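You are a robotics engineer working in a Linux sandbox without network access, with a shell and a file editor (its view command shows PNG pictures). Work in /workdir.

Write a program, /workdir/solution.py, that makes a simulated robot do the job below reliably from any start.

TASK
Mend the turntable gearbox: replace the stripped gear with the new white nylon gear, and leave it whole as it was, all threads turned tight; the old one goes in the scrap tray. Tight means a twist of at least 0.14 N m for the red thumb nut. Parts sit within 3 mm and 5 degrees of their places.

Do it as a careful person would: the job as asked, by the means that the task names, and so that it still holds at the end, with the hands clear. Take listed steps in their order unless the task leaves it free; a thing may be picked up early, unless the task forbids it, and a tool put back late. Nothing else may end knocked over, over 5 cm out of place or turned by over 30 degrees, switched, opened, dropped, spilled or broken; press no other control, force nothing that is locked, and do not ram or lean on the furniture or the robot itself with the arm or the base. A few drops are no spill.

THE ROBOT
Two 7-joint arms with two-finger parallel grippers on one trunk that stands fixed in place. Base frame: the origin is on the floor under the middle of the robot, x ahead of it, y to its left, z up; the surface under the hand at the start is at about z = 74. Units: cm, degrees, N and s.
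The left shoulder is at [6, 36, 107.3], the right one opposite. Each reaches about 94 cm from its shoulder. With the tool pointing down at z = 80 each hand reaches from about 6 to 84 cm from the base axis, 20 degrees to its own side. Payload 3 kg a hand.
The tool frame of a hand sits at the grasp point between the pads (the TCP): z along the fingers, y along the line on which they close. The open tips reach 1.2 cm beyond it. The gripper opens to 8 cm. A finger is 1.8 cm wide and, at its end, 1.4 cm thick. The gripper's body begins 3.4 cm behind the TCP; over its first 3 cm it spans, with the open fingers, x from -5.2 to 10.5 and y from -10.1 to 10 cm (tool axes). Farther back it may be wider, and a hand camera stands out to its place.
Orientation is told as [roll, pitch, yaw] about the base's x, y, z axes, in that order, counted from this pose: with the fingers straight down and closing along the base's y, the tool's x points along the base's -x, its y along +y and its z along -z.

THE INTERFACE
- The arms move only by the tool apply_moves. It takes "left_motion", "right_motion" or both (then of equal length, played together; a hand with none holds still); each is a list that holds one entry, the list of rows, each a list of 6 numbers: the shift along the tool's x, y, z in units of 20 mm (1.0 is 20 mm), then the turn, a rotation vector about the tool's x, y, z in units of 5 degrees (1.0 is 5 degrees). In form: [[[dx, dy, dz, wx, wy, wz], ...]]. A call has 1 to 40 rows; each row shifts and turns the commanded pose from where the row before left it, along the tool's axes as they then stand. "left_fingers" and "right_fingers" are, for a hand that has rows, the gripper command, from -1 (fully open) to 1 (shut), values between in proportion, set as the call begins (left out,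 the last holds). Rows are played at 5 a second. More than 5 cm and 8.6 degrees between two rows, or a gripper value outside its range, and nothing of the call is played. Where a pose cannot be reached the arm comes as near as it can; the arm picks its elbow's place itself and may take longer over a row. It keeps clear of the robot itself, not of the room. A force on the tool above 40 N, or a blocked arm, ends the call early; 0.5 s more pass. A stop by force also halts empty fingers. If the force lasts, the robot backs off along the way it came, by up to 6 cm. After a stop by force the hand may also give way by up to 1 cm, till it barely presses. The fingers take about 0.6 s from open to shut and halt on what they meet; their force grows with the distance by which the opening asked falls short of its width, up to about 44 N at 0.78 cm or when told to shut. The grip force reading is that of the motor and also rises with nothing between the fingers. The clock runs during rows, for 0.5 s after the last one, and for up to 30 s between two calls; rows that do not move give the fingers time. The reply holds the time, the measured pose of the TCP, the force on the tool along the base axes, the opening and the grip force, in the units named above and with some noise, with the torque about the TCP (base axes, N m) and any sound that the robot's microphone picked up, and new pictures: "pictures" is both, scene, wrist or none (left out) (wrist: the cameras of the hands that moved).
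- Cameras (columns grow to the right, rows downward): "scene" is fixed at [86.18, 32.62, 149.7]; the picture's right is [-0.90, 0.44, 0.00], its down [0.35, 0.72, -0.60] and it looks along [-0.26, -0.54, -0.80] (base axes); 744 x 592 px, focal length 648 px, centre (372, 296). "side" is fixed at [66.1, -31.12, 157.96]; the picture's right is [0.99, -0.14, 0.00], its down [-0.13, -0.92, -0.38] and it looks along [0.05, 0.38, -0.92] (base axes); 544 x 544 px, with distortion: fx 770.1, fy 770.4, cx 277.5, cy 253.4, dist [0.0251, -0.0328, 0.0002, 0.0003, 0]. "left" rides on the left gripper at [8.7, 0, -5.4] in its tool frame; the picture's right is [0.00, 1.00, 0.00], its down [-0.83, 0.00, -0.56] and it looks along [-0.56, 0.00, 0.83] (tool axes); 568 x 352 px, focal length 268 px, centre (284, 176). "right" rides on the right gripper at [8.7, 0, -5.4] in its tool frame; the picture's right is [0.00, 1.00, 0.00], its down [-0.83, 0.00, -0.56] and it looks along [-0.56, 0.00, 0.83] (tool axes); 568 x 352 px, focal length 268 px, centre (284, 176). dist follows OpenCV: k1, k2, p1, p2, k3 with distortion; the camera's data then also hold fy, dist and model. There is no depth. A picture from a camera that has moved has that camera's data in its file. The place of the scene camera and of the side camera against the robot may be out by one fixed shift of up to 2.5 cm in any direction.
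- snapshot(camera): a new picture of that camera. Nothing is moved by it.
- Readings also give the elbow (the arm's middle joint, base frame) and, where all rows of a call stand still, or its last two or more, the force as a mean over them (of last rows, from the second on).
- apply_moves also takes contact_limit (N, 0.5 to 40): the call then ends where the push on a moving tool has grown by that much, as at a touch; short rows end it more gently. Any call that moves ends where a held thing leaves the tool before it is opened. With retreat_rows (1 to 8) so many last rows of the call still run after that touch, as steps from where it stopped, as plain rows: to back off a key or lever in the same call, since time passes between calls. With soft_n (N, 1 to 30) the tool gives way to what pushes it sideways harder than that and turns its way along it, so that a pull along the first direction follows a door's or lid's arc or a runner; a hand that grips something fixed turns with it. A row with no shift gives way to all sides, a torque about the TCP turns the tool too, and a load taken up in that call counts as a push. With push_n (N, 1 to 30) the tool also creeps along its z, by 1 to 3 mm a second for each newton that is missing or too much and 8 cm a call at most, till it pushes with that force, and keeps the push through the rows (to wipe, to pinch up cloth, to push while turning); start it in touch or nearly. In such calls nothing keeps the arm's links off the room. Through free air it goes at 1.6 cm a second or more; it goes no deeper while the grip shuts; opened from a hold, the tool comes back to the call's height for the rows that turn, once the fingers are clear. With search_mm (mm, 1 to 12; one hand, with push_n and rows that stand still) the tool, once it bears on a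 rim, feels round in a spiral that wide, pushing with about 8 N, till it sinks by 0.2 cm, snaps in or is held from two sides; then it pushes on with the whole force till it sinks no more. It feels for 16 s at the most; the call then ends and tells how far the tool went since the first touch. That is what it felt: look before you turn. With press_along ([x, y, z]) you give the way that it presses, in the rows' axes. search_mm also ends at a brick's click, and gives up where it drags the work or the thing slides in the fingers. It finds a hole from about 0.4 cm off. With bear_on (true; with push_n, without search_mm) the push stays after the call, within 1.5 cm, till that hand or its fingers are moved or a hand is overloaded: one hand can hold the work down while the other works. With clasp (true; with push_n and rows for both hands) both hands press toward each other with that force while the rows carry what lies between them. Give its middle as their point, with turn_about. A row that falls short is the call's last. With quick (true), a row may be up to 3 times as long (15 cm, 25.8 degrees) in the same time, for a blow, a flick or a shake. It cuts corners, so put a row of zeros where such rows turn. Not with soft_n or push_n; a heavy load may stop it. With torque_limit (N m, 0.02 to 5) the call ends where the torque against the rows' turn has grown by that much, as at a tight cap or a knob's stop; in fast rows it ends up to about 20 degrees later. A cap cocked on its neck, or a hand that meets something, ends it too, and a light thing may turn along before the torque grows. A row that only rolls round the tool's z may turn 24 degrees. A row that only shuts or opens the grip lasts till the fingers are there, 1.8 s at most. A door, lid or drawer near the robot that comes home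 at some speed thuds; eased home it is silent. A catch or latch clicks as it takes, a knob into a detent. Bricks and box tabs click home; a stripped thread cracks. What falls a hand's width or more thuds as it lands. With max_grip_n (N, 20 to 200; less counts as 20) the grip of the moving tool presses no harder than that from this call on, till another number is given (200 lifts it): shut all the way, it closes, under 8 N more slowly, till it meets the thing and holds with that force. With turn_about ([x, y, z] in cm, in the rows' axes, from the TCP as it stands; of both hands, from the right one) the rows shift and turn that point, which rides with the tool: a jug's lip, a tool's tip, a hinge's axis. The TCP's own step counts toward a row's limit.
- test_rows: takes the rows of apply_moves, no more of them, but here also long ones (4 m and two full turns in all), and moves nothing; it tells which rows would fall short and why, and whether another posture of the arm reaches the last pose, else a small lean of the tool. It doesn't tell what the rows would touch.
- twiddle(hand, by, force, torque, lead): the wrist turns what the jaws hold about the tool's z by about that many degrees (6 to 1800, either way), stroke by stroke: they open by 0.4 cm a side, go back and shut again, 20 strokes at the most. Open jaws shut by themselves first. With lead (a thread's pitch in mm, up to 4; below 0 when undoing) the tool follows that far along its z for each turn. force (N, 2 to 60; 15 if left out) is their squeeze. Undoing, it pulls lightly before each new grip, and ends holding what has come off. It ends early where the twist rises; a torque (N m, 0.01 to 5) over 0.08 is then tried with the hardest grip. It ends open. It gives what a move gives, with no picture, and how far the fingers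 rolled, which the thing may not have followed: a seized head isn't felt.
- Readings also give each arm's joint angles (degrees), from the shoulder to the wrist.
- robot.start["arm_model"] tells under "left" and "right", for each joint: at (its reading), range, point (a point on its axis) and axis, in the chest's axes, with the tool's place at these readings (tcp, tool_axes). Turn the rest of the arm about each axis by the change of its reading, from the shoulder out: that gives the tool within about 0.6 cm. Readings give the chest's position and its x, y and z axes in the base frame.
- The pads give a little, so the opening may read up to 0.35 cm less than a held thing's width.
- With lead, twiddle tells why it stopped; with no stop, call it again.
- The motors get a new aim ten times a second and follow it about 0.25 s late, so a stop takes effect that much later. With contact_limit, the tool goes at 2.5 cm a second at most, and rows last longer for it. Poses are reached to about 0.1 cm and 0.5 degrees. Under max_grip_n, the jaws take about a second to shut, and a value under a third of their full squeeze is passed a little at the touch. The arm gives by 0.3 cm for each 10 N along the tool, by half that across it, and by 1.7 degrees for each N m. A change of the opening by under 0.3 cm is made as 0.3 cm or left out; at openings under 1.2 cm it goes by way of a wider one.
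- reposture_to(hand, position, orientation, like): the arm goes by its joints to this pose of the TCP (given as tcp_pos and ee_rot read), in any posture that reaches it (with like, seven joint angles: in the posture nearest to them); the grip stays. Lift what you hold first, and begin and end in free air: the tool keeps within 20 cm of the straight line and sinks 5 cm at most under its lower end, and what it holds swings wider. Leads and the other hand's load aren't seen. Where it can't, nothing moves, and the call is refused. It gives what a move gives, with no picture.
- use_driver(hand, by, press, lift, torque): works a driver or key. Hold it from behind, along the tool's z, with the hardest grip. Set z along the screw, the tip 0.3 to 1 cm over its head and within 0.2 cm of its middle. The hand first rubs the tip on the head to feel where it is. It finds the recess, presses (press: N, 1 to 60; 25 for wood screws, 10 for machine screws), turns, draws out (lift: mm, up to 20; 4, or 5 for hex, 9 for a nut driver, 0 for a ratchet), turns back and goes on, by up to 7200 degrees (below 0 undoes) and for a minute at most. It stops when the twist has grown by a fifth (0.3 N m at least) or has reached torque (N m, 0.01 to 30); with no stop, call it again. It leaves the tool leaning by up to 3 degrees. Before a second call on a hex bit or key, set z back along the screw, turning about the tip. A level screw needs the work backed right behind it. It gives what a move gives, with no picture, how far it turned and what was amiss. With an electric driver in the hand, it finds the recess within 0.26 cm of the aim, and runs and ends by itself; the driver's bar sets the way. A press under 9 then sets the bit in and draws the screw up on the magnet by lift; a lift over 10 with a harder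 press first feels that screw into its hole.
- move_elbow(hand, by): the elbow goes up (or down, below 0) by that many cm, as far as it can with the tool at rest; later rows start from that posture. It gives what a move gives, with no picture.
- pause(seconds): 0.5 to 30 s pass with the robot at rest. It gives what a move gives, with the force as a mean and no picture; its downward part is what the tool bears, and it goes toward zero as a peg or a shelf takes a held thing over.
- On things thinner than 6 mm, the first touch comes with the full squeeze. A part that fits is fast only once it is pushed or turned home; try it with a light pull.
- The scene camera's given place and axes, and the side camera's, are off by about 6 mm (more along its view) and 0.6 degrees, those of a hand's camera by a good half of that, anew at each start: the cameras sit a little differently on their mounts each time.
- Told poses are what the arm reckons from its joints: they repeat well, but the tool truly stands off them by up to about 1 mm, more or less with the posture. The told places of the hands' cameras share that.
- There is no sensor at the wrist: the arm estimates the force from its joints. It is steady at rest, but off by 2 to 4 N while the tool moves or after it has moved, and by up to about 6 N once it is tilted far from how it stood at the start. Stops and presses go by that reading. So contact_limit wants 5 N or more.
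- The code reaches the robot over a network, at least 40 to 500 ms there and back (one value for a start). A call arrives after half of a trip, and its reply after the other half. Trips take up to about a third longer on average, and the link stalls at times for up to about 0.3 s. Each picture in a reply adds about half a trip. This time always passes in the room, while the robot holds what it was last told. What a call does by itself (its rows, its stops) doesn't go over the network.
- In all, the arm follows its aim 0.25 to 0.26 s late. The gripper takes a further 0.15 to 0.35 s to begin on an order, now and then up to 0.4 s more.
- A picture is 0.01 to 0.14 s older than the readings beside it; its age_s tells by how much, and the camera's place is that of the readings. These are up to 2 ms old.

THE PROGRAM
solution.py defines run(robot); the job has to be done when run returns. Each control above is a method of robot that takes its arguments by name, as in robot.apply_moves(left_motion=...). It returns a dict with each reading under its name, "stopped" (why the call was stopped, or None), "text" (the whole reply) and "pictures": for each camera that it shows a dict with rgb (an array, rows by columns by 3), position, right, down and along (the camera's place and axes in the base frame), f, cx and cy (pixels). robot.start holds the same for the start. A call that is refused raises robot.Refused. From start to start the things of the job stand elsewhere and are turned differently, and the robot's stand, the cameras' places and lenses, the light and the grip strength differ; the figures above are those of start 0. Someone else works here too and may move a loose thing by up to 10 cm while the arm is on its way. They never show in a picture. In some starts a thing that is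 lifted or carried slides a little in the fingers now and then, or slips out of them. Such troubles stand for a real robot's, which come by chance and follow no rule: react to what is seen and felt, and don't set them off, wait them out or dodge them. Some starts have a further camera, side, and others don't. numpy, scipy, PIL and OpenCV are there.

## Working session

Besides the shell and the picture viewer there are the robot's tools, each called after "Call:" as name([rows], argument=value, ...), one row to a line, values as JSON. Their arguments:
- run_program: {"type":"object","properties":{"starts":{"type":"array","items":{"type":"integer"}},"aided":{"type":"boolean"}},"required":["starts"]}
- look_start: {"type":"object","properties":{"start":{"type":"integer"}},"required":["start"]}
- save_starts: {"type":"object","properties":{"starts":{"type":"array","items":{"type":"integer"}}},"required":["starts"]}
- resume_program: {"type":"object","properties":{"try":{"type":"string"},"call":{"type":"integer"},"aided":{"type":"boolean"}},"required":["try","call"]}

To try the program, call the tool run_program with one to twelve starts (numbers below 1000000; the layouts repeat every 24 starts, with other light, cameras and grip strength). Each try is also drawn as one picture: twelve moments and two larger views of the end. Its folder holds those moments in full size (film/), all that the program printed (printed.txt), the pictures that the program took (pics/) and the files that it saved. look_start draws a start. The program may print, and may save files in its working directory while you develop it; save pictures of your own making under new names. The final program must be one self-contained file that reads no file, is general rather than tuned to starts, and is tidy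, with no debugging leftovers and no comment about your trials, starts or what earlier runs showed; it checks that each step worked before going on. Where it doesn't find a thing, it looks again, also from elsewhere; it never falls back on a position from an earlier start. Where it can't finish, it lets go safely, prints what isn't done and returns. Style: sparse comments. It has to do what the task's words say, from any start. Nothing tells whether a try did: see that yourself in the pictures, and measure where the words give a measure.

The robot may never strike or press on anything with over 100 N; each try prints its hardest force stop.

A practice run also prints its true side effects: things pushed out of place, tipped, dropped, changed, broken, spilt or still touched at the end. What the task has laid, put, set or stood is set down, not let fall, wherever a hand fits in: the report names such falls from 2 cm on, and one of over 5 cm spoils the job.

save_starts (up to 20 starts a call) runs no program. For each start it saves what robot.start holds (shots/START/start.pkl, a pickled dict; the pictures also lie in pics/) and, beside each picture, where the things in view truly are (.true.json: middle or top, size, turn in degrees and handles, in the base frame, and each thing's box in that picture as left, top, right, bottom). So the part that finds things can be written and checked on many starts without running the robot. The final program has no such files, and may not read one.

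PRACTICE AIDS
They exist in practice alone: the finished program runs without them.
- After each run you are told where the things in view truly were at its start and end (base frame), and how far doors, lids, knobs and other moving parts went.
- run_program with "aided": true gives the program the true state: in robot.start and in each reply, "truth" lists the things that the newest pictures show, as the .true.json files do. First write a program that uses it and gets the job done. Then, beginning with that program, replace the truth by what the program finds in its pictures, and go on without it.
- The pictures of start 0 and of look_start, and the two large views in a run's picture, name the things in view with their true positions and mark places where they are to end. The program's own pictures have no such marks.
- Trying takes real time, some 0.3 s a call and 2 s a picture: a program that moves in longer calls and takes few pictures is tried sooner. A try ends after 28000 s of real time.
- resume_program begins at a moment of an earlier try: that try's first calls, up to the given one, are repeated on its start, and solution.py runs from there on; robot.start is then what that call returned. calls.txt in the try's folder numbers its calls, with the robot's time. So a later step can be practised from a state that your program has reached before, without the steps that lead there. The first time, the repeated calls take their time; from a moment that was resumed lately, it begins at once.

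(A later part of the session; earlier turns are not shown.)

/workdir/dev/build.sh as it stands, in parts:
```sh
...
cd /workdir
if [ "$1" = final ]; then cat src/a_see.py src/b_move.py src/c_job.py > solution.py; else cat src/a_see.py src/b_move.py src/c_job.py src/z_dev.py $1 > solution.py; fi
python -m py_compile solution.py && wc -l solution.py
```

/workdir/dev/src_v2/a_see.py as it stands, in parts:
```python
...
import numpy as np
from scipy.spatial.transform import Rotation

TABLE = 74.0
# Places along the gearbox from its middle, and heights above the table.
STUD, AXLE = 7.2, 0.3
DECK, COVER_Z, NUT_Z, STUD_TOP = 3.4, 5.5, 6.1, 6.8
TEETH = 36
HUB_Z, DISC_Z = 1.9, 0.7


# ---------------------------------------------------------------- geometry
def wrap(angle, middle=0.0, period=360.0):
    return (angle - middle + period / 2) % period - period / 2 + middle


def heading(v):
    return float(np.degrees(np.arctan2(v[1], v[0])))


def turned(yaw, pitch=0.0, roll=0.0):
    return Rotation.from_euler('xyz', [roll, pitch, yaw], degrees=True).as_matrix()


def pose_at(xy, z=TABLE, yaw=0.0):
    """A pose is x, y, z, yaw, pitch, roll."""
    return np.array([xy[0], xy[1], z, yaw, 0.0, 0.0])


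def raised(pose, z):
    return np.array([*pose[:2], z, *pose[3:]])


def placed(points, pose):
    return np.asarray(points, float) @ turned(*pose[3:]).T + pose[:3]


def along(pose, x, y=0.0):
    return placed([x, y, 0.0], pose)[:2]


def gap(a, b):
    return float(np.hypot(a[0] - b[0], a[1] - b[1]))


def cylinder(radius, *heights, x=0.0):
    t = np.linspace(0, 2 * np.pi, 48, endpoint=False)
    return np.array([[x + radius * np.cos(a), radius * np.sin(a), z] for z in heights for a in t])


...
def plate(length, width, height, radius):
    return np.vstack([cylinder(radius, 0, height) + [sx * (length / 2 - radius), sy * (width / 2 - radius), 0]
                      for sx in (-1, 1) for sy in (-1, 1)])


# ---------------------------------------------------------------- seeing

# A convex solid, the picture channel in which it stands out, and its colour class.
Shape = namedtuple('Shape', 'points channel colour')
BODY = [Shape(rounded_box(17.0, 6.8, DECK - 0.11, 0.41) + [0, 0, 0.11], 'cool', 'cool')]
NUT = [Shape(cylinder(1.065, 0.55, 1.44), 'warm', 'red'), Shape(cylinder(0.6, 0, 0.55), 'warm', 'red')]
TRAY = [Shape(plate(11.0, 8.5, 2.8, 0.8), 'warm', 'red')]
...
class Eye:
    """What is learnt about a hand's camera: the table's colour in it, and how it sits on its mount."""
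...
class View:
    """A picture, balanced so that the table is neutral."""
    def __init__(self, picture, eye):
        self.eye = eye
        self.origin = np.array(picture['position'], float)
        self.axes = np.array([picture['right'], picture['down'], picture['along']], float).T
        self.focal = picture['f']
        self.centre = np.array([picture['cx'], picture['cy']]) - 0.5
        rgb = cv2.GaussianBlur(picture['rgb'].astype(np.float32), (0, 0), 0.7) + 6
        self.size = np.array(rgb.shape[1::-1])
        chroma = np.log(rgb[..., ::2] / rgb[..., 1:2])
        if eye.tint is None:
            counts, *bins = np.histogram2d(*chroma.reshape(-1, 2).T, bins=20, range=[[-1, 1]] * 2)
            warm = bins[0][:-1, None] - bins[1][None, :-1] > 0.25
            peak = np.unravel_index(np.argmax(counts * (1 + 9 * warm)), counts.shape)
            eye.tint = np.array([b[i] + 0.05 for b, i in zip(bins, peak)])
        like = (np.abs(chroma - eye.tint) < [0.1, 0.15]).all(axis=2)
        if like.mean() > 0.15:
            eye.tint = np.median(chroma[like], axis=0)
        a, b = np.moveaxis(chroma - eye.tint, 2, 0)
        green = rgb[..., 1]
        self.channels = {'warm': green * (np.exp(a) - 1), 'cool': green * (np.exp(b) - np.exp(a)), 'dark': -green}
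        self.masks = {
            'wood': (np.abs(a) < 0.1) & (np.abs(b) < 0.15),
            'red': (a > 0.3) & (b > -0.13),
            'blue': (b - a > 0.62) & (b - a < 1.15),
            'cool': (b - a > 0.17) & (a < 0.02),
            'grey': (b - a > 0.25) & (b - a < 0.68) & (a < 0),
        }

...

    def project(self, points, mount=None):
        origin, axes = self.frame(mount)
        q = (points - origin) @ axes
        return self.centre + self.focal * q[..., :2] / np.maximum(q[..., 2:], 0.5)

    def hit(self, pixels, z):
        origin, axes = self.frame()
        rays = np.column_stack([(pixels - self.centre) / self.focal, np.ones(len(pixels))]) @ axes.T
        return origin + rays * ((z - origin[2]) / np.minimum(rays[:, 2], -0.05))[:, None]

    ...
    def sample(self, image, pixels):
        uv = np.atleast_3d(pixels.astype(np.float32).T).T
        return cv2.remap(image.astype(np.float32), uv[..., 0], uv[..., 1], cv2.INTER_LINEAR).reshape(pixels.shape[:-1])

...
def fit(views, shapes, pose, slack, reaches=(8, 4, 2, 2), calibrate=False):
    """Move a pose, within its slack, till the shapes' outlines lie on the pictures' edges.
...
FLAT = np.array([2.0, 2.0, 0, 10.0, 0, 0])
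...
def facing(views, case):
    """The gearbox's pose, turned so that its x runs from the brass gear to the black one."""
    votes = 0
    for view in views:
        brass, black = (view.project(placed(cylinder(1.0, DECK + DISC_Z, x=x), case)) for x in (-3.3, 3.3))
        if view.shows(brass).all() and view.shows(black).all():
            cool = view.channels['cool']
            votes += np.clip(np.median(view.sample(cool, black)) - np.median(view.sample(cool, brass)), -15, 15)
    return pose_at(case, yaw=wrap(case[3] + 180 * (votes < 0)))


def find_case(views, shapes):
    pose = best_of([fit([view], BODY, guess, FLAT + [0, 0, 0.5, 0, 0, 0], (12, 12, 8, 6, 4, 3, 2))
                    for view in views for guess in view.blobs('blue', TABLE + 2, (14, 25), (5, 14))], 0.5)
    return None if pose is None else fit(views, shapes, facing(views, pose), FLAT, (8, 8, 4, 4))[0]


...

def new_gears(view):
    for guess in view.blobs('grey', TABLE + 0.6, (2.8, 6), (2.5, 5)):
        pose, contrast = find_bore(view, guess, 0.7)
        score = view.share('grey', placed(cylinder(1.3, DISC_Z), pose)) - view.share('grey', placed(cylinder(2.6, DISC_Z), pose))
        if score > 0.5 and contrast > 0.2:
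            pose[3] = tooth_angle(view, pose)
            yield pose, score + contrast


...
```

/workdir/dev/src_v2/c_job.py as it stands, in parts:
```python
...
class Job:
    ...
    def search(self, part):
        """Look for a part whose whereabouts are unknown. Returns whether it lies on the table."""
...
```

View /workdir/v/m.png

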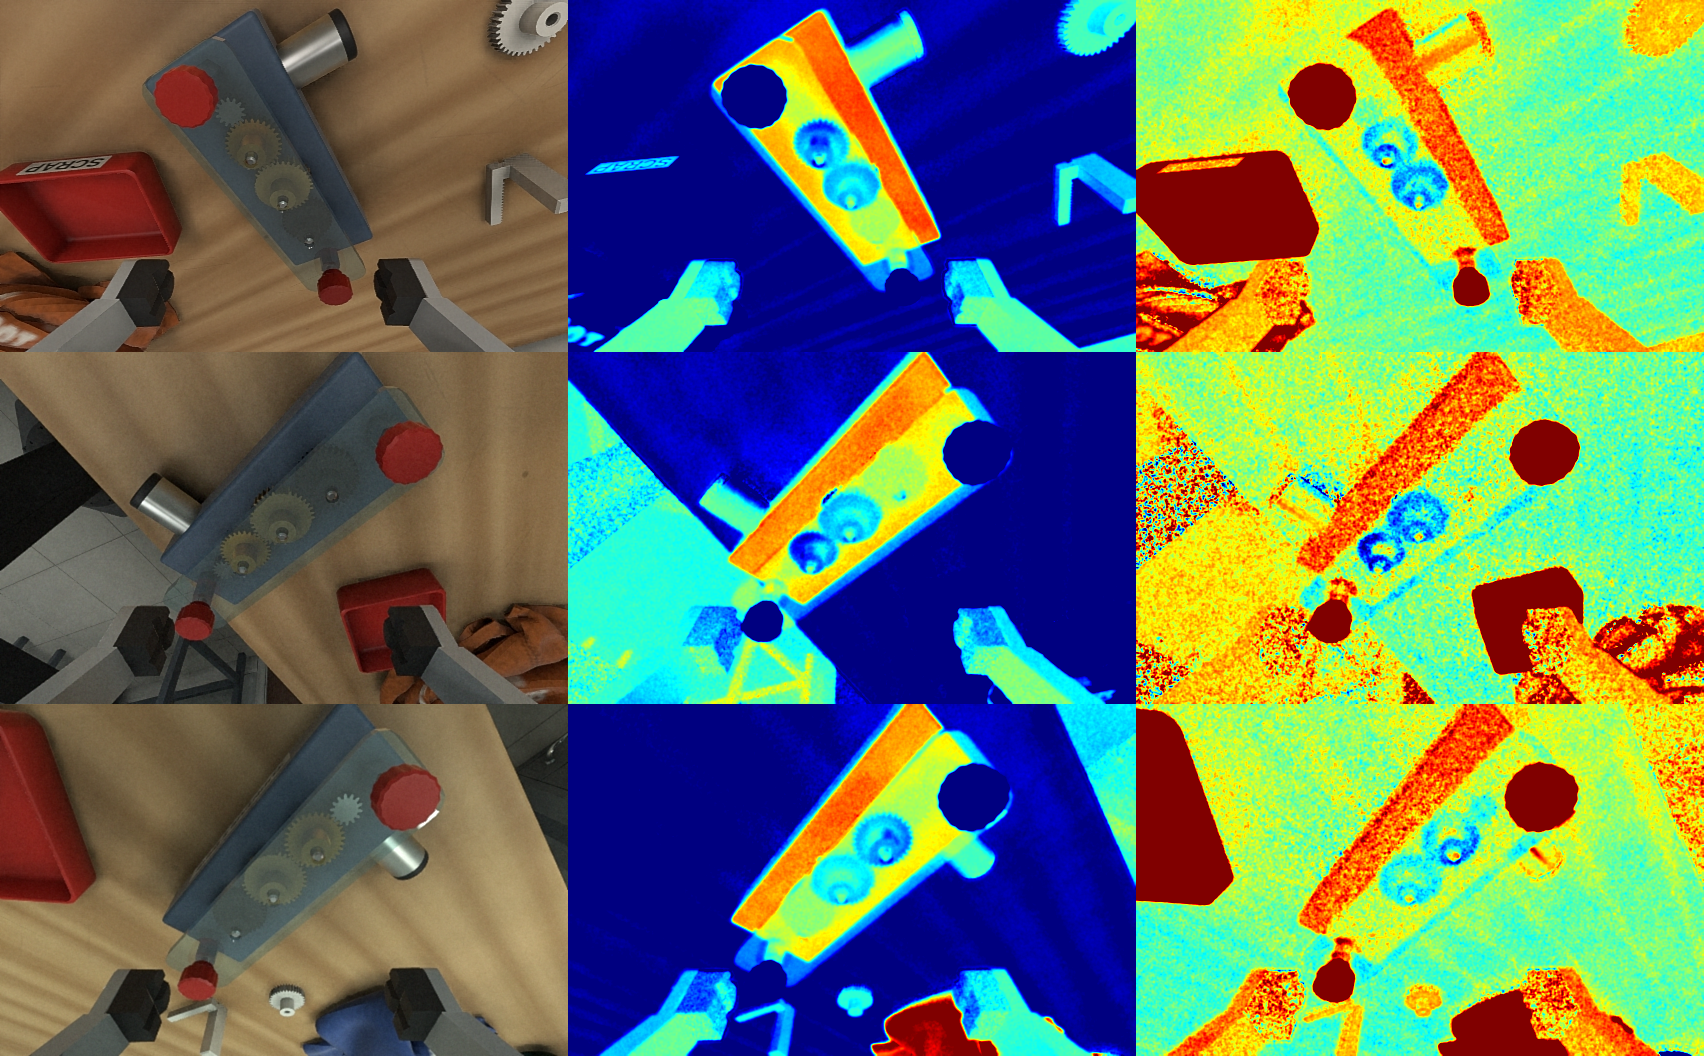

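```bash
cd /workdir && grep -n "0\.8" dev/src_v1/c_job.py | head; python - <<'EOF'
p='src/a_see.py'; s=open(p).read()

s=s.replace('''DECK, COVER_Z, NUT_Z, STUD_TOP = 3.4, 5.5, 6.1, 6.8
TEETH = 36
HUB_Z, DISC_Z = 1.9, 0.7
''','''DECK, COVER_Z, NUT_Z, STUD_TOP = 3.4, 5.5, 6.1, 6.8
BRASS, BLACK = -3.0, 3.7
TEETH = 36
HUB_Z, DISC_Z = 1.9, 0.7
''')
s=s.replace("STUD, AXLE = 7.2, 0.3\n","STUD, AXLE, BRASS, BLACK = 7.2, 0.3, -3.0, 3.7\n").replace("BRASS, BLACK = -3.0, 3.7\nTEETH","TEETH")

s=s.replace('''def cylinder(radius''','''def stands(pose):
    """Whether a thing stands upright on the table."""
    return abs(pose[2] - TABLE) < 0.01 and not pose[4:].any()


def cylinder(radius''')

s=s.replace('''# ---------------------------------------------------------------- seeing
''','''def block(xs, ys, top):
    return np.array(list(itertools.product(xs, ys, (0, top))), float)


def paint(image, points, value):
    corners = np.clip(np.round(points * 16), -30000, 30000).astype(np.int32)
    cv2.fillConvexPoly(image, cv2.convexHull(corners), value, shift=4)


# ---------------------------------------------------------------- the things

# Where the jaws take a part: the height of that place, its width, the opening to pass it and the tips' least height.
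Grip = namedtuple('Grip', 'height width opening tips')
HUB, RIM = Grip(1.35, 1.4, 2.8, DISC_Z + 0.2), Grip(0.35, 3.45, 5.0, 0.2)
HEAD, EDGES = Grip(1.0, 2.08, 3.6, 0.2), Grip(0.3, 4.38, 6.4, 0.08)


class Part:
    """Convex solids over the part's foot, its colour, its seat, the tilts at which it can rest, and its grips."""

    def __init__(self, name, solids, colour, seat, tilts, *grips):
        self.name, self.colour, self.seat, self.tilts, self.grips = name, colour, seat, tilts, grips
        self.solids, self.points = np.array(solids), np.vstack(solids)
        self.size = np.ptp(self.points, axis=0)
        self.middle = np.array([0, 0, self.size[2] / 2])

    def grip(self, pose):
        return self.grips[0 if turned(*pose[3:])[2, 2] > 0.9 else -1]

    def about(self, centre, angles):
        return np.array([*(centre - turned(*angles) @ self.middle), *angles], float)

    def lowest(self, pose):
        return placed(self.points, pose)[:, 2].min()

    def rested(self, pose):
        return raised(pose, pose[2] + TABLE - self.lowest(pose))


NEW_GEAR, OLD_GEAR = (
    Part(name, [cylinder(1.68, 0, DISC_Z), cylinder(0.7, DISC_Z, 2.0)], colour, (AXLE, 0, DECK), (0, 90, 130, 180), HUB, RIM)
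    for name, colour in (('new gear', 'white'), ('stripped gear', 'tan')))
NUTS = [Part(name, [cylinder(1.065, 0.55, 1.44), cylinder(0.6, 0, 0.55)], 'red', (x, 0, NUT_Z), (0, 50, 90, 180), HEAD)
        for name, x in (('first nut', -STUD), ('second nut', STUD))]
COVER = Part('cover', [plate(17, 4.4, 0.6, 0.8)], 'veiled', (0, 0, COVER_Z), (0,), EDGES)
PARTS = [NEW_GEAR, OLD_GEAR, COVER, *NUTS]

GEARBOX_BLOCKS = [block((-8.5, 8.5), (-3.4, 3.4), DECK), block((-6.5, -3.5), (3, 7), DECK),
                  *(cylinder(0.8, 0, STUD_TOP, x=x) for x in (-STUD, STUD)),
                  *(cylinder(0.6, 0, DECK + 2.4, x=x) for x in (BRASS, AXLE, BLACK)),
                  *(cylinder(radius, 0, DECK + DISC_Z, x=x) for x, radius in ((-5.1, 0.8), (BRASS, 1.45), (BLACK, 1.55)))]
TRAY_FLOOR = 0.4
TRAY_BLOCKS = [block((-5.5, 5.5), (-4.25, 4.25), TRAY_FLOOR),
               *(block((5.2 * s, 5.5 * s), (-4.25, 4.25), 2.8) for s in (-1, 1)),
               *(block((-5.5, 5.5), (3.95 * s, 4.25 * s), 2.8) for s in (-1, 1))]


# ---------------------------------------------------------------- seeing
''')
s=s.replace("NUT = [Shape(cylinder(1.065, 0.55, 1.44), 'warm', 'red'), Shape(cylinder(0.6, 0, 0.55), 'warm', 'red')]","NUT = [Shape(solid, 'warm', 'red') for solid in NUTS[0].solids]")

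old=s[s.index("        self.masks = {"):s.index("    def project(self")]
new='''        greener = cv2.GaussianBlur(a + b - 0.13 * (b - a), (0, 0), 1.5) < -0.025
        self.masks = {
            'red': (a > 0.3) & (b > -0.13),
            'blue': (b - a > 0.62) & (b - a < 1.15),
            'cool': (b - a > 0.17) & (a < 0.02),
            'white': (b - a > 0.25) & (b - a < 0.62) & (a < 0) & (green > 0.4 * np.median(green)),
            'tan': (a + b < -0.11) & (b > -0.45) & (np.abs(a + 0.04) < 0.11),
            'veiled': (b - a > 0.11) & (b - a < 0.8) & (a < -0.05) & greener,
        }
        self.masks['wood'] = (np.abs(a) < 0.1) & (np.abs(b) < 0.15) & ~self.masks['tan'] & ~self.masks['veiled']

    def frame(self, mount=None):
        mount = self.eye.mount if mount is None else mount
        return self.origin + self.axes @ mount[:3], self.axes @ cv2.Rodrigues(np.radians(mount[3:]))[0]

'''
s=s.replace(old,new)

s=s.replace("for x in (-3.3, 3.3))","for x in (-3.3, 3.3))")
s=s.replace("    return None if pose is None else fit(views, shapes, facing(views, pose), FLAT, (8, 8, 4, 4))[0]","    return None if pose is None else fit(views, shapes, pose, FLAT, (8, 8, 4, 4))[0]")

s=s[:s.index("def new_gears(view):")]+'''def cover_facing(views, cover):
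    """The cover's pose, turned so that its holes lie as the gearbox's axles do."""
    def clearness(pose):
        holes = [placed(cylinder(0.12, 0.3, x=x)[::8], pose) for x in (-STUD, BRASS, AXLE, BLACK, STUD)]
        return -sum(view.sample(view.channels['cool'], view.project(np.vstack(holes))).sum() for view in views)

    ways = [pose_at(along(cover, x, y), yaw=cover[3] + turn)
            for turn in (0, 180) for x in np.arange(-0.2, 0.21, 0.05) for y in (-0.1, 0, 0.1)]
    return pose_at(cover, yaw=max(ways, key=clearness)[3])


class Search:
    """Finds how a part lies, by laying its silhouette on its colour in some pictures; other solids are left out."""

    def __init__(self, views, part, others=()):
        self.views, self.part, self.evidence = views, part, []
        for view in views:
            own = cv2.morphologyEx(view.masks[part.colour].astype(np.uint8), cv2.MORPH_OPEN, np.ones((3, 3), np.uint8))
            evidence = np.where(own, 1, np.where(view.masks['wood'], -1, -0.3)).astype(np.float32)
            for points in others:
                paint(evidence, view.project(points), -0.01)
            self.evidence.append(evidence)

    def silhouettes(self, pose, margin=1):
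        solids = placed(self.part.solids, pose)
        for view, evidence in zip(self.views, self.evidence):
            pixels = view.project(solids)
            low, high = np.clip([pixels.min(axis=(0, 1)) - margin, pixels.max(axis=(0, 1)) + margin + 1], 0, view.size).astype(int)
            if (high - low).min() > margin:
                inside = np.zeros((high - low)[::-1], np.uint8)
                for solid in pixels:
                    paint(inside, solid - low, 1)
                yield inside, evidence[low[1]:high[1], low[0]:high[0]]

    def gain(self, pose):
        return sum((inside * evidence).sum() for inside, evidence in self.silhouettes(pose))

    def score(self, pose):
        """The share of the silhouette that has the part's colour, less the share of its surroundings that has."""
        sums = np.array([0, 50.0, 0, 1])
        for inside, evidence in self.silhouettes(pose, 6):
            around = cv2.dilate(inside, np.ones((11, 11), np.uint8)) - inside
            own = evidence > 0
            sums += [(inside * own).sum(), (inside * np.abs(evidence)).sum(), (around * own).sum(), around.sum()]
        return sums[0] / sums[1] - sums[2] / sums[3]

    def refine(self, pose, free, resting=False, steps=(0.8, 0.4, 0.2, 0.1, 0.05, 0.025)):
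        part, best = self.part, self.gain(pose)
        units = np.diag([1, 1, 1, *(100 / part.size[[0, 0, 1]])])[list(free)]
        for step in steps:
            for _ in range(12):
                start = best
                for change in np.vstack([units, -units]) * step:
                    trial = part.about(placed(part.middle, pose) + turned(pose[3]) @ change[:3], pose[3:] + change[3:])
                    trial = part.rested(trial) if resting else trial
                    if (gain := self.gain(trial)) > best + 1:
                        pose, best = trial, gain
                if best == start:
                    break
        return pose

    def guesses(self):
        part = self.part
        yield from ()
        for view, evidence in zip(self.views, self.evidence):
            for contour in cv2.findContours((evidence > 0).astype(np.uint8), cv2.RETR_EXTERNAL, cv2.CHAIN_APPROX_SIMPLE)[0]:
                poses = []
                for z in TABLE + part.middle[2] + np.array([0, 1.5, 3.5, 5, 6.5]):
                    middle, sides, angle = cv2.minAreaRect(view.hit(contour[:, 0].astype(float), z)[:, :2].astype(np.float32))
                    if 0.4 < min(sides) / part.size[1] < 2 and 0.3 < max(sides) / part.size[0] < 2.4:
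                        poses.append(part.about(np.array([*middle, z]), (angle + 90 * (sides[0] < sides[1]), 0, 0)))
                if poses:
                    yield max(poses, key=self.gain)

    def leads(self, hints=()):
        """The few likeliest places, the best first."""
        found = []
        for guess in sorted([*hints, *self.guesses()], key=self.score, reverse=True)[:10]:
            guess = self.refine(guess, range(4), steps=(0.8, 0.4, 0.2))
            if all(gap(guess, other) > 1.5 for other in found):
                found.append(guess)
        return [pose for pose in sorted(found, key=self.score, reverse=True)[:3] if self.score(pose) > 0.4]

    def attitude(self, lead):
        """How the part lies near a lead; at rest on the table is taken to be likelier than propped up."""
        part, centre = self.part, placed(self.part.middle, lead)
        starts = [max((part.about(centre, (lead[3] + turn, tilt, 0)) for turn in range(0, 360, 30)), key=self.gain)
                  for tilt in (*part.tilts, 20)]
        resting = max((self.refine(part.rested(pose), (0, 1, 3), True) for pose in starts[:-1]), key=self.gain)
        propped = max((self.refine(pose, range(6)) for pose in starts), key=self.gain)
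        return resting if self.gain(resting) > 0.94 * self.gain(propped) else propped
'''
s=s.replace("        yield from ()\n","")
open(p,'w').write(s)
EOF
cat > src/b_move.py <<'EOF'


# ---------------------------------------------------------------- moving

DOWN = np.diag([-1.0, 1.0, -1.0])
CLEAR = TABLE + 11.5
REACH = 78.6
SWING = 120.0
PITCHES = range(-24, 45, 4)


def tip_depth(pitch):
    """How far the fingers reach below the TCP."""
    return 1.3 * np.cos(np.radians(pitch)) + 0.9 * abs(np.sin(np.radians(pitch)))


def righting(pitch, tilt):
    """The pitch that brings a thing most nearly upright which is tilted so in a hand of this pitch, and the tilt left."""
    best = float(np.clip(pitch - tilt, PITCHES[0], PITCHES[-1]))
    return best, abs(tilt + best - pitch)


class Trouble(Exception):
    pass


class Lost(Trouble):
    def __init__(self, message, part, place):
        super().__init__(message)
        self.part, self.place = part, place


class Hand:
    def __init__(self, robot, name):
        self.robot, self.name = robot, name
        self.side = 1 if name == 'left' else -1
        self.shoulder = np.add(robot.start['chest position'], robot.start['arm_model'][name]['point'][0])[:2]
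        self.eye = Eye()
        # The held part, its width, and its foot and axes as seen from the hand.
        self.holding, self.held_width, self.offset, self.axes = None, 0.0, np.zeros(3), np.eye(3)
        self.opening = 8.0
        self.unloaded = deque([0.0], 9)
        self.read(robot.start)
        self.aim = self.pose.copy()

    def read(self, reply):
        place = reply[self.name + '_tcp_pos']
        roll, pitch, yaw = reply[self.name + '_ee_rot']
        wrist = reply[self.name + '_joint angles'][6]
        self.pose = np.array([*place, wrap(yaw, self.bearing(place) + self.side * wrist), pitch, roll])
        self.width = reply[self.name + '_grip_width']
        self.force = np.array(reply[self.name + '_force'])
        return reply

    def call(self, control, **arguments):
        try:
            return self.read(control(**arguments))
        except self.robot.Refused as refusal:
            raise Trouble('the %s hand refused: %s' % (self.name, refusal)) from None

    def bearing(self, xy):
        return heading(np.asarray(xy)[..., :2] - self.shoulder)

    def distance(self, xy):
        return np.linalg.norm(np.asarray(xy)[..., :2] - self.shoulder, axis=-1)

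    def mid_yaw(self, xy):
        """The yaw at which the wrist has as much room either way."""
        return self.bearing(xy) - 45 * self.side

    def yaw_along(self, xy, yaw):
        """The one of yaw and its opposite that suits the wrist, looking outward if it can."""
        return wrap(yaw, self.bearing(xy) - 20 * self.side, 180)

    def reach(self, xy, yaw, pitch):
        return REACH - 16 * np.sin(np.radians(pitch)) * np.cos(np.radians(yaw - self.bearing(xy)))

    def can_stand(self, xy, yaw, pitch):
        return (self.distance(xy) < self.reach(xy, yaw, pitch)) & (np.abs(wrap(yaw - self.mid_yaw(xy))) < 140 - abs(pitch) / 2)

    def within_reach(self, xy, reach=REACH):
        return self.shoulder + (xy[:2] - self.shoulder) * min(1.0, reach / self.distance(xy))

    def play(self, poses, opening=None, **options):
        """Run through poses, one a row. Returns whether a limit among the options ended it early."""
        for first in range(0, len(poses), 40):
            rows, last = [], self.aim
            for pose in poses[first:first + 40]:
                a, b = turned(*last[3:]) @ DOWN, turned(*pose[3:]) @ DOWN
                turn = Rotation.from_matrix(a.T @ b).as_rotvec(degrees=True)
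                rows.append([float(v) for v in (*((pose[:3] - last[:3]) @ a / 2), *(turn / 5))])
                last = pose
            if opening is not None:
                options[self.name + '_fingers'] = float(1 - opening / 4)
            stopped = self.call(self.robot.apply_moves, **{self.name + '_motion': [rows]}, **options)['stopped']
            self.aim = self.pose.copy() if stopped or 'push_n' in options else np.array(last, float)
            if not (stopped or self.holding or options):
                self.unloaded.append(self.force[2])
            self.check_hold()
            if stopped and not {'contact_limit', 'push_n'} & set(options):
                raise Trouble('the %s hand was stopped: %s' % (self.name, stopped))
            if stopped:
                return True
        return False

    def check_hold(self):
        if self.holding and self.width < 0.5 * self.held_width:
            part = self.holding
            with suppress(Trouble):
                self.release()
            raise Lost('the %s slipped out of the %s hand' % (part.name, self.name), part, pose_at(self.pose))

    def move(self, pose, step=3.0, turn=20.0, ease=False, **options):
        change = pose - self.aim
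        if np.abs([*change[4:], *pose[4:]]).max() > 0.5 or np.linalg.norm(change[:3]) > 0.4:
            turn = min(turn, 8.0)
        count = max(np.linalg.norm(change[:3]) / step, np.abs(change[3:]).sum() / turn, 0.5)
        t = np.linspace(0, 1, int(np.ceil(count * (1.5 if ease else 1))) + 1)[1:]
        poses = [self.aim + change * k for k in (t * t * (3 - 2 * t) if ease else t)]
        for between in poses[:-1]:
            between[:2] = self.within_reach(between, self.reach(between, *between[3:5]) + 1)
        return self.play(poses, **options)

    def shift(self, dz=0.0, dyaw=0.0, **options):
        return self.move(self.aim + [0, 0, dz, dyaw, 0, 0], **options)

    def to_height(self, z, **options):
        return self.shift(z - self.aim[2], **options)

    def travel(self, pose, **options):
        """Up to a clear height, then over to a pose at least as high."""
        if self.aim[2] < CLEAR - 0.2:
            self.to_height(CLEAR, step=2.0, ease=True)
        self.move(pose, ease=True, **options)
        if np.linalg.norm(self.pose[:3] - pose[:3]) > 0.5:
            self.play([pose] * 5)
        if np.linalg.norm(self.pose[:3] - pose[:3]) > 1.5:
            self.aim = self.pose.copy()
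            raise Trouble('the %s hand fell short of its aim' % self.name)

    def settle(self, pose, tolerance=0.025):
        """Come to a pose closely; little hops free the joints' friction."""
        before = self.force
        self.move(pose, step=1.0)
        for _ in range(6):
            error = self.pose - pose
            if np.hypot(*error[:2]) < tolerance and abs(error[2]) < 0.08 and np.abs(error[3:]).max() < 0.3:
                break
            if np.linalg.norm(self.force - before) > 9:
                break
            self.aim += 0.6 * np.clip(error, *np.outer((-1, 1), [0.2] * 3 + [1] * 3))
            self.play([pose + [0, 0, dz, 0, 0, 0] for dz in (0.25, 0.1, 0)])

    def lower(self, z, slack=0.25):
        """Down through what ought to be free air. Returns whether the hand met something within the slack."""
        for _ in range(2):
            self.to_height(z, step=0.5, contact_limit=10)
            if self.pose[2] < z + 0.25:
                return False
        if self.pose[2] > z + slack:
            raise Trouble('the %s hand met something on its way down' % self.name)
        return True

    def touch(self, z):
        """Down till the hand bears on something, to z at the most. Returns the height reached."""
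        for _ in range(4):
            before = self.pose[2]
            if not self.to_height(z, step=0.12, contact_limit=6) or self.pose[2] > before - 0.15:
                break
        return self.pose[2]

    def jaws(self, opening, **options):
        self.play([self.aim.copy()], opening, **options)

    def grip(self, part, place, force=40, slack=0.25):
        grip = part.grip(place)
        self.opening = grip.opening
        self.jaws(0, max_grip_n=force)
        if self.width > grip.width + 0.2:
            self.jaws(0)
        if abs(self.width - grip.width) > slack or self.width < 0.5:
            self.jaws(self.opening)
            raise Lost('the %s hand missed the %s' % (self.name, part.name), part, place)
        axes = turned(*self.pose[3:])
        self.holding, self.held_width, self.axes = part, self.width, axes.T @ turned(*place[3:])
        self.offset = (placed([0, 0, grip.height], place) - self.pose[:3]) @ axes * [1, 0, 1] - self.axes[:, 2] * grip.height

    def take(self, part, place, pose, exact=True):
        """From above a part's place, go down to a pose and grip it there; a part that lies anyhow is taken anyhow."""
        if not self.lower(pose[2] + 0.3, 0.25 if exact else 0.8):
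            self.settle(pose, 0.04)
        self.grip(part, place, slack=0.25 if exact else 3)

    def twist(self):
        return heading(self.axes[:, 0])

    def placing(self, place, yaw):
        """The pose that puts the held part at a place."""
        tcp = place[:3] - turned(yaw) @ self.offset
        return pose_at(tcp, tcp[2], yaw)

    def release(self):
        part, self.holding = self.holding, None
        if part:
            self.jaws(self.opening)
            if self.width < self.opening - 0.3:
                self.jaws(self.opening)
            self.aim[2] = self.pose[2]

    def is_anchored(self):
        """Lift a little: does the gearbox's weight hang on what the hand holds? If so, go back down."""
        start, pulls = self.pose[2], []
        for rise, least in ((0.4, 6.0), (0.7, 5.0), (1.0, 4.0)):
            self.to_height(start + rise, step=0.15)
            self.read(self.robot.pause(seconds=0.5))
            pulls.append(np.median(self.unloaded) - self.force[2])
            if np.mean(pulls) > least:
                self.to_height(start, step=0.2)
                return True
        return False

    def twiddle(self, **options):
        """Returns why it stopped and how far the fingers rolled."""
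        reply = self.call(self.robot.twiddle, hand=self.name, **options)
        self.aim = self.pose.copy()
        rolled = re.search(r'fingers rolled: -?([\d.]+)', reply['text'])
        return reply['stopped'] or '', float(rolled[1]) if rolled else 0.0

    def look(self):
        self.read(self.robot.pause(seconds=0.5))
        reply = self.robot.snapshot(camera=self.name)
        self.check_hold()
        return View(reply['pictures'][self.name], self.eye)


# ---------------------------------------------------------------- room on the table

CELL, CORNER, CELLS = 0.5, np.array([35.0, -65.0]), (150, 260)
LOW, TALL = 4.3, 8.7


def cell_of(points):
    return (points[..., :2] - CORNER) / CELL


def value_at(field, points):
    index = np.clip(np.round(cell_of(points)).astype(int), 0, np.array(CELLS) - 1)
    return field[index[..., 0], index[..., 1]]


def distances(free):
    return cv2.distanceTransform(free.astype(np.uint8), cv2.DIST_L2, 5) * CELL


class Table:
    """Where the table is, and how high clutter stands: all that no picture shows in front of bare wood or known things."""

    def __init__(self, views, known):
        grid = CORNER + CELL * np.moveaxis(np.indices(CELLS), 0, 2)
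        empty = np.zeros((2, *CELLS), bool)
        for view in views:
            bare = cv2.morphologyEx(view.masks['wood'].astype(np.uint8), cv2.MORPH_OPEN, np.ones((3, 3), np.uint8))
            for points in known:
                paint(bare, view.project(points), 1)
            for level, z in enumerate((0.3, LOW)):
                empty[level] |= view.sample(bare, view.project(np.dstack([grid, np.full(CELLS, TABLE + z)]))) > 0.5
        _, labels, stats, _ = cv2.connectedComponentsWithStats(empty[0].astype(np.uint8))
        top = np.zeros(CELLS, np.uint8)
        paint(top, np.argwhere(labels == 1 + np.argmax(stats[1:, cv2.CC_STAT_AREA]))[:, ::-1], 1)
        self.inland = distances(top)
        low, tall = ~empty & (self.inland > 1.5)
        self.clutter = np.where(tall & (distances(~low) < 1.5), TALL, LOW * low)


class Obstacles:
    """Heights of the clutter and of known solids, with sloping sides, and the distance to the nearest of either."""

    def __init__(self, table, solids):
        heights = np.zeros(CELLS, np.float32)
        for points in sorted(solids, key=lambda points: points[:, 2].max()):
            paint(heights, cell_of(points)[:, ::-1], float(points[:, 2].max() - TABLE))
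        slope = -3 * np.maximum(CELL * np.hypot(*np.indices((9, 9)) - 4) - 0.3, 0)
        self.clutter, self.solids = (TABLE + grey_dilation(h, structure=slope) for h in (table.clutter, heights))
        self.room = distances(heights + table.clutter == 0)

    def crowding(self, spots, z, yaw, pitch, opening):
        """How far the hand would come too near to things, at each of some spots."""
        body = np.array([[x, y, h] for x in np.linspace(-10.5, 5.2, 11) for y in np.linspace(-10.1, 10.1, 15)
                         for h in (3.4, 5.5, 8) if h < 4 or x in (-10.5, 5.2)])
        fingers = np.array([[x, s * (opening / 2 + y), h] for x in (-0.9, 0.9) for s in (-1, 1)
                            for y, h in ((0, -1.2), (1.4, -1.2), (2.8, 1.5))])
        corner = (np.abs(body[:, 0]) > 4.5) & (np.abs(body[:, 1]) > 5)
        points = placed(np.vstack([body, fingers]), np.array([0, 0, z, yaw, pitch, 0]))
        xy = spots[:, None, :2] + points[:, :2]
        soft = np.clip(value_at(self.clutter, xy) - points[:, 2], 0, 1.3) @ np.append(np.where(corner, 0.15, 1), [5] * len(fingers))
        hard = np.maximum(value_at(self.solids, xy) - points[:, 2], 0) * np.append(np.where(corner, 0.4, 1), [1] * len(fingers))
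        return np.sqrt(soft) + 8 * hard.max(axis=1)
EOF
python - <<'EOF'
p='/workdir/src/a_see.py'; s=open(p).read()
s=s.replace("    return float(np.degrees(np.arctan2(v[1], v[0])))","    return np.degrees(np.arctan2(v[..., 1], v[..., 0]))")
s=s.replace("from scipy.spatial.transform","from scipy.ndimage import grey_dilation\nfrom scipy.spatial.transform")
open(p,'w').write(s)
EOF
```

```text
210:        hand.to_height(hand.aim[2] + 2.5, step=0.8)
319:        x = -0.8 * np.cos(np.radians(hand.aim[3] - self.case[3]))
362:            hand.to_height(hover + 0.8, step=0.3)
```

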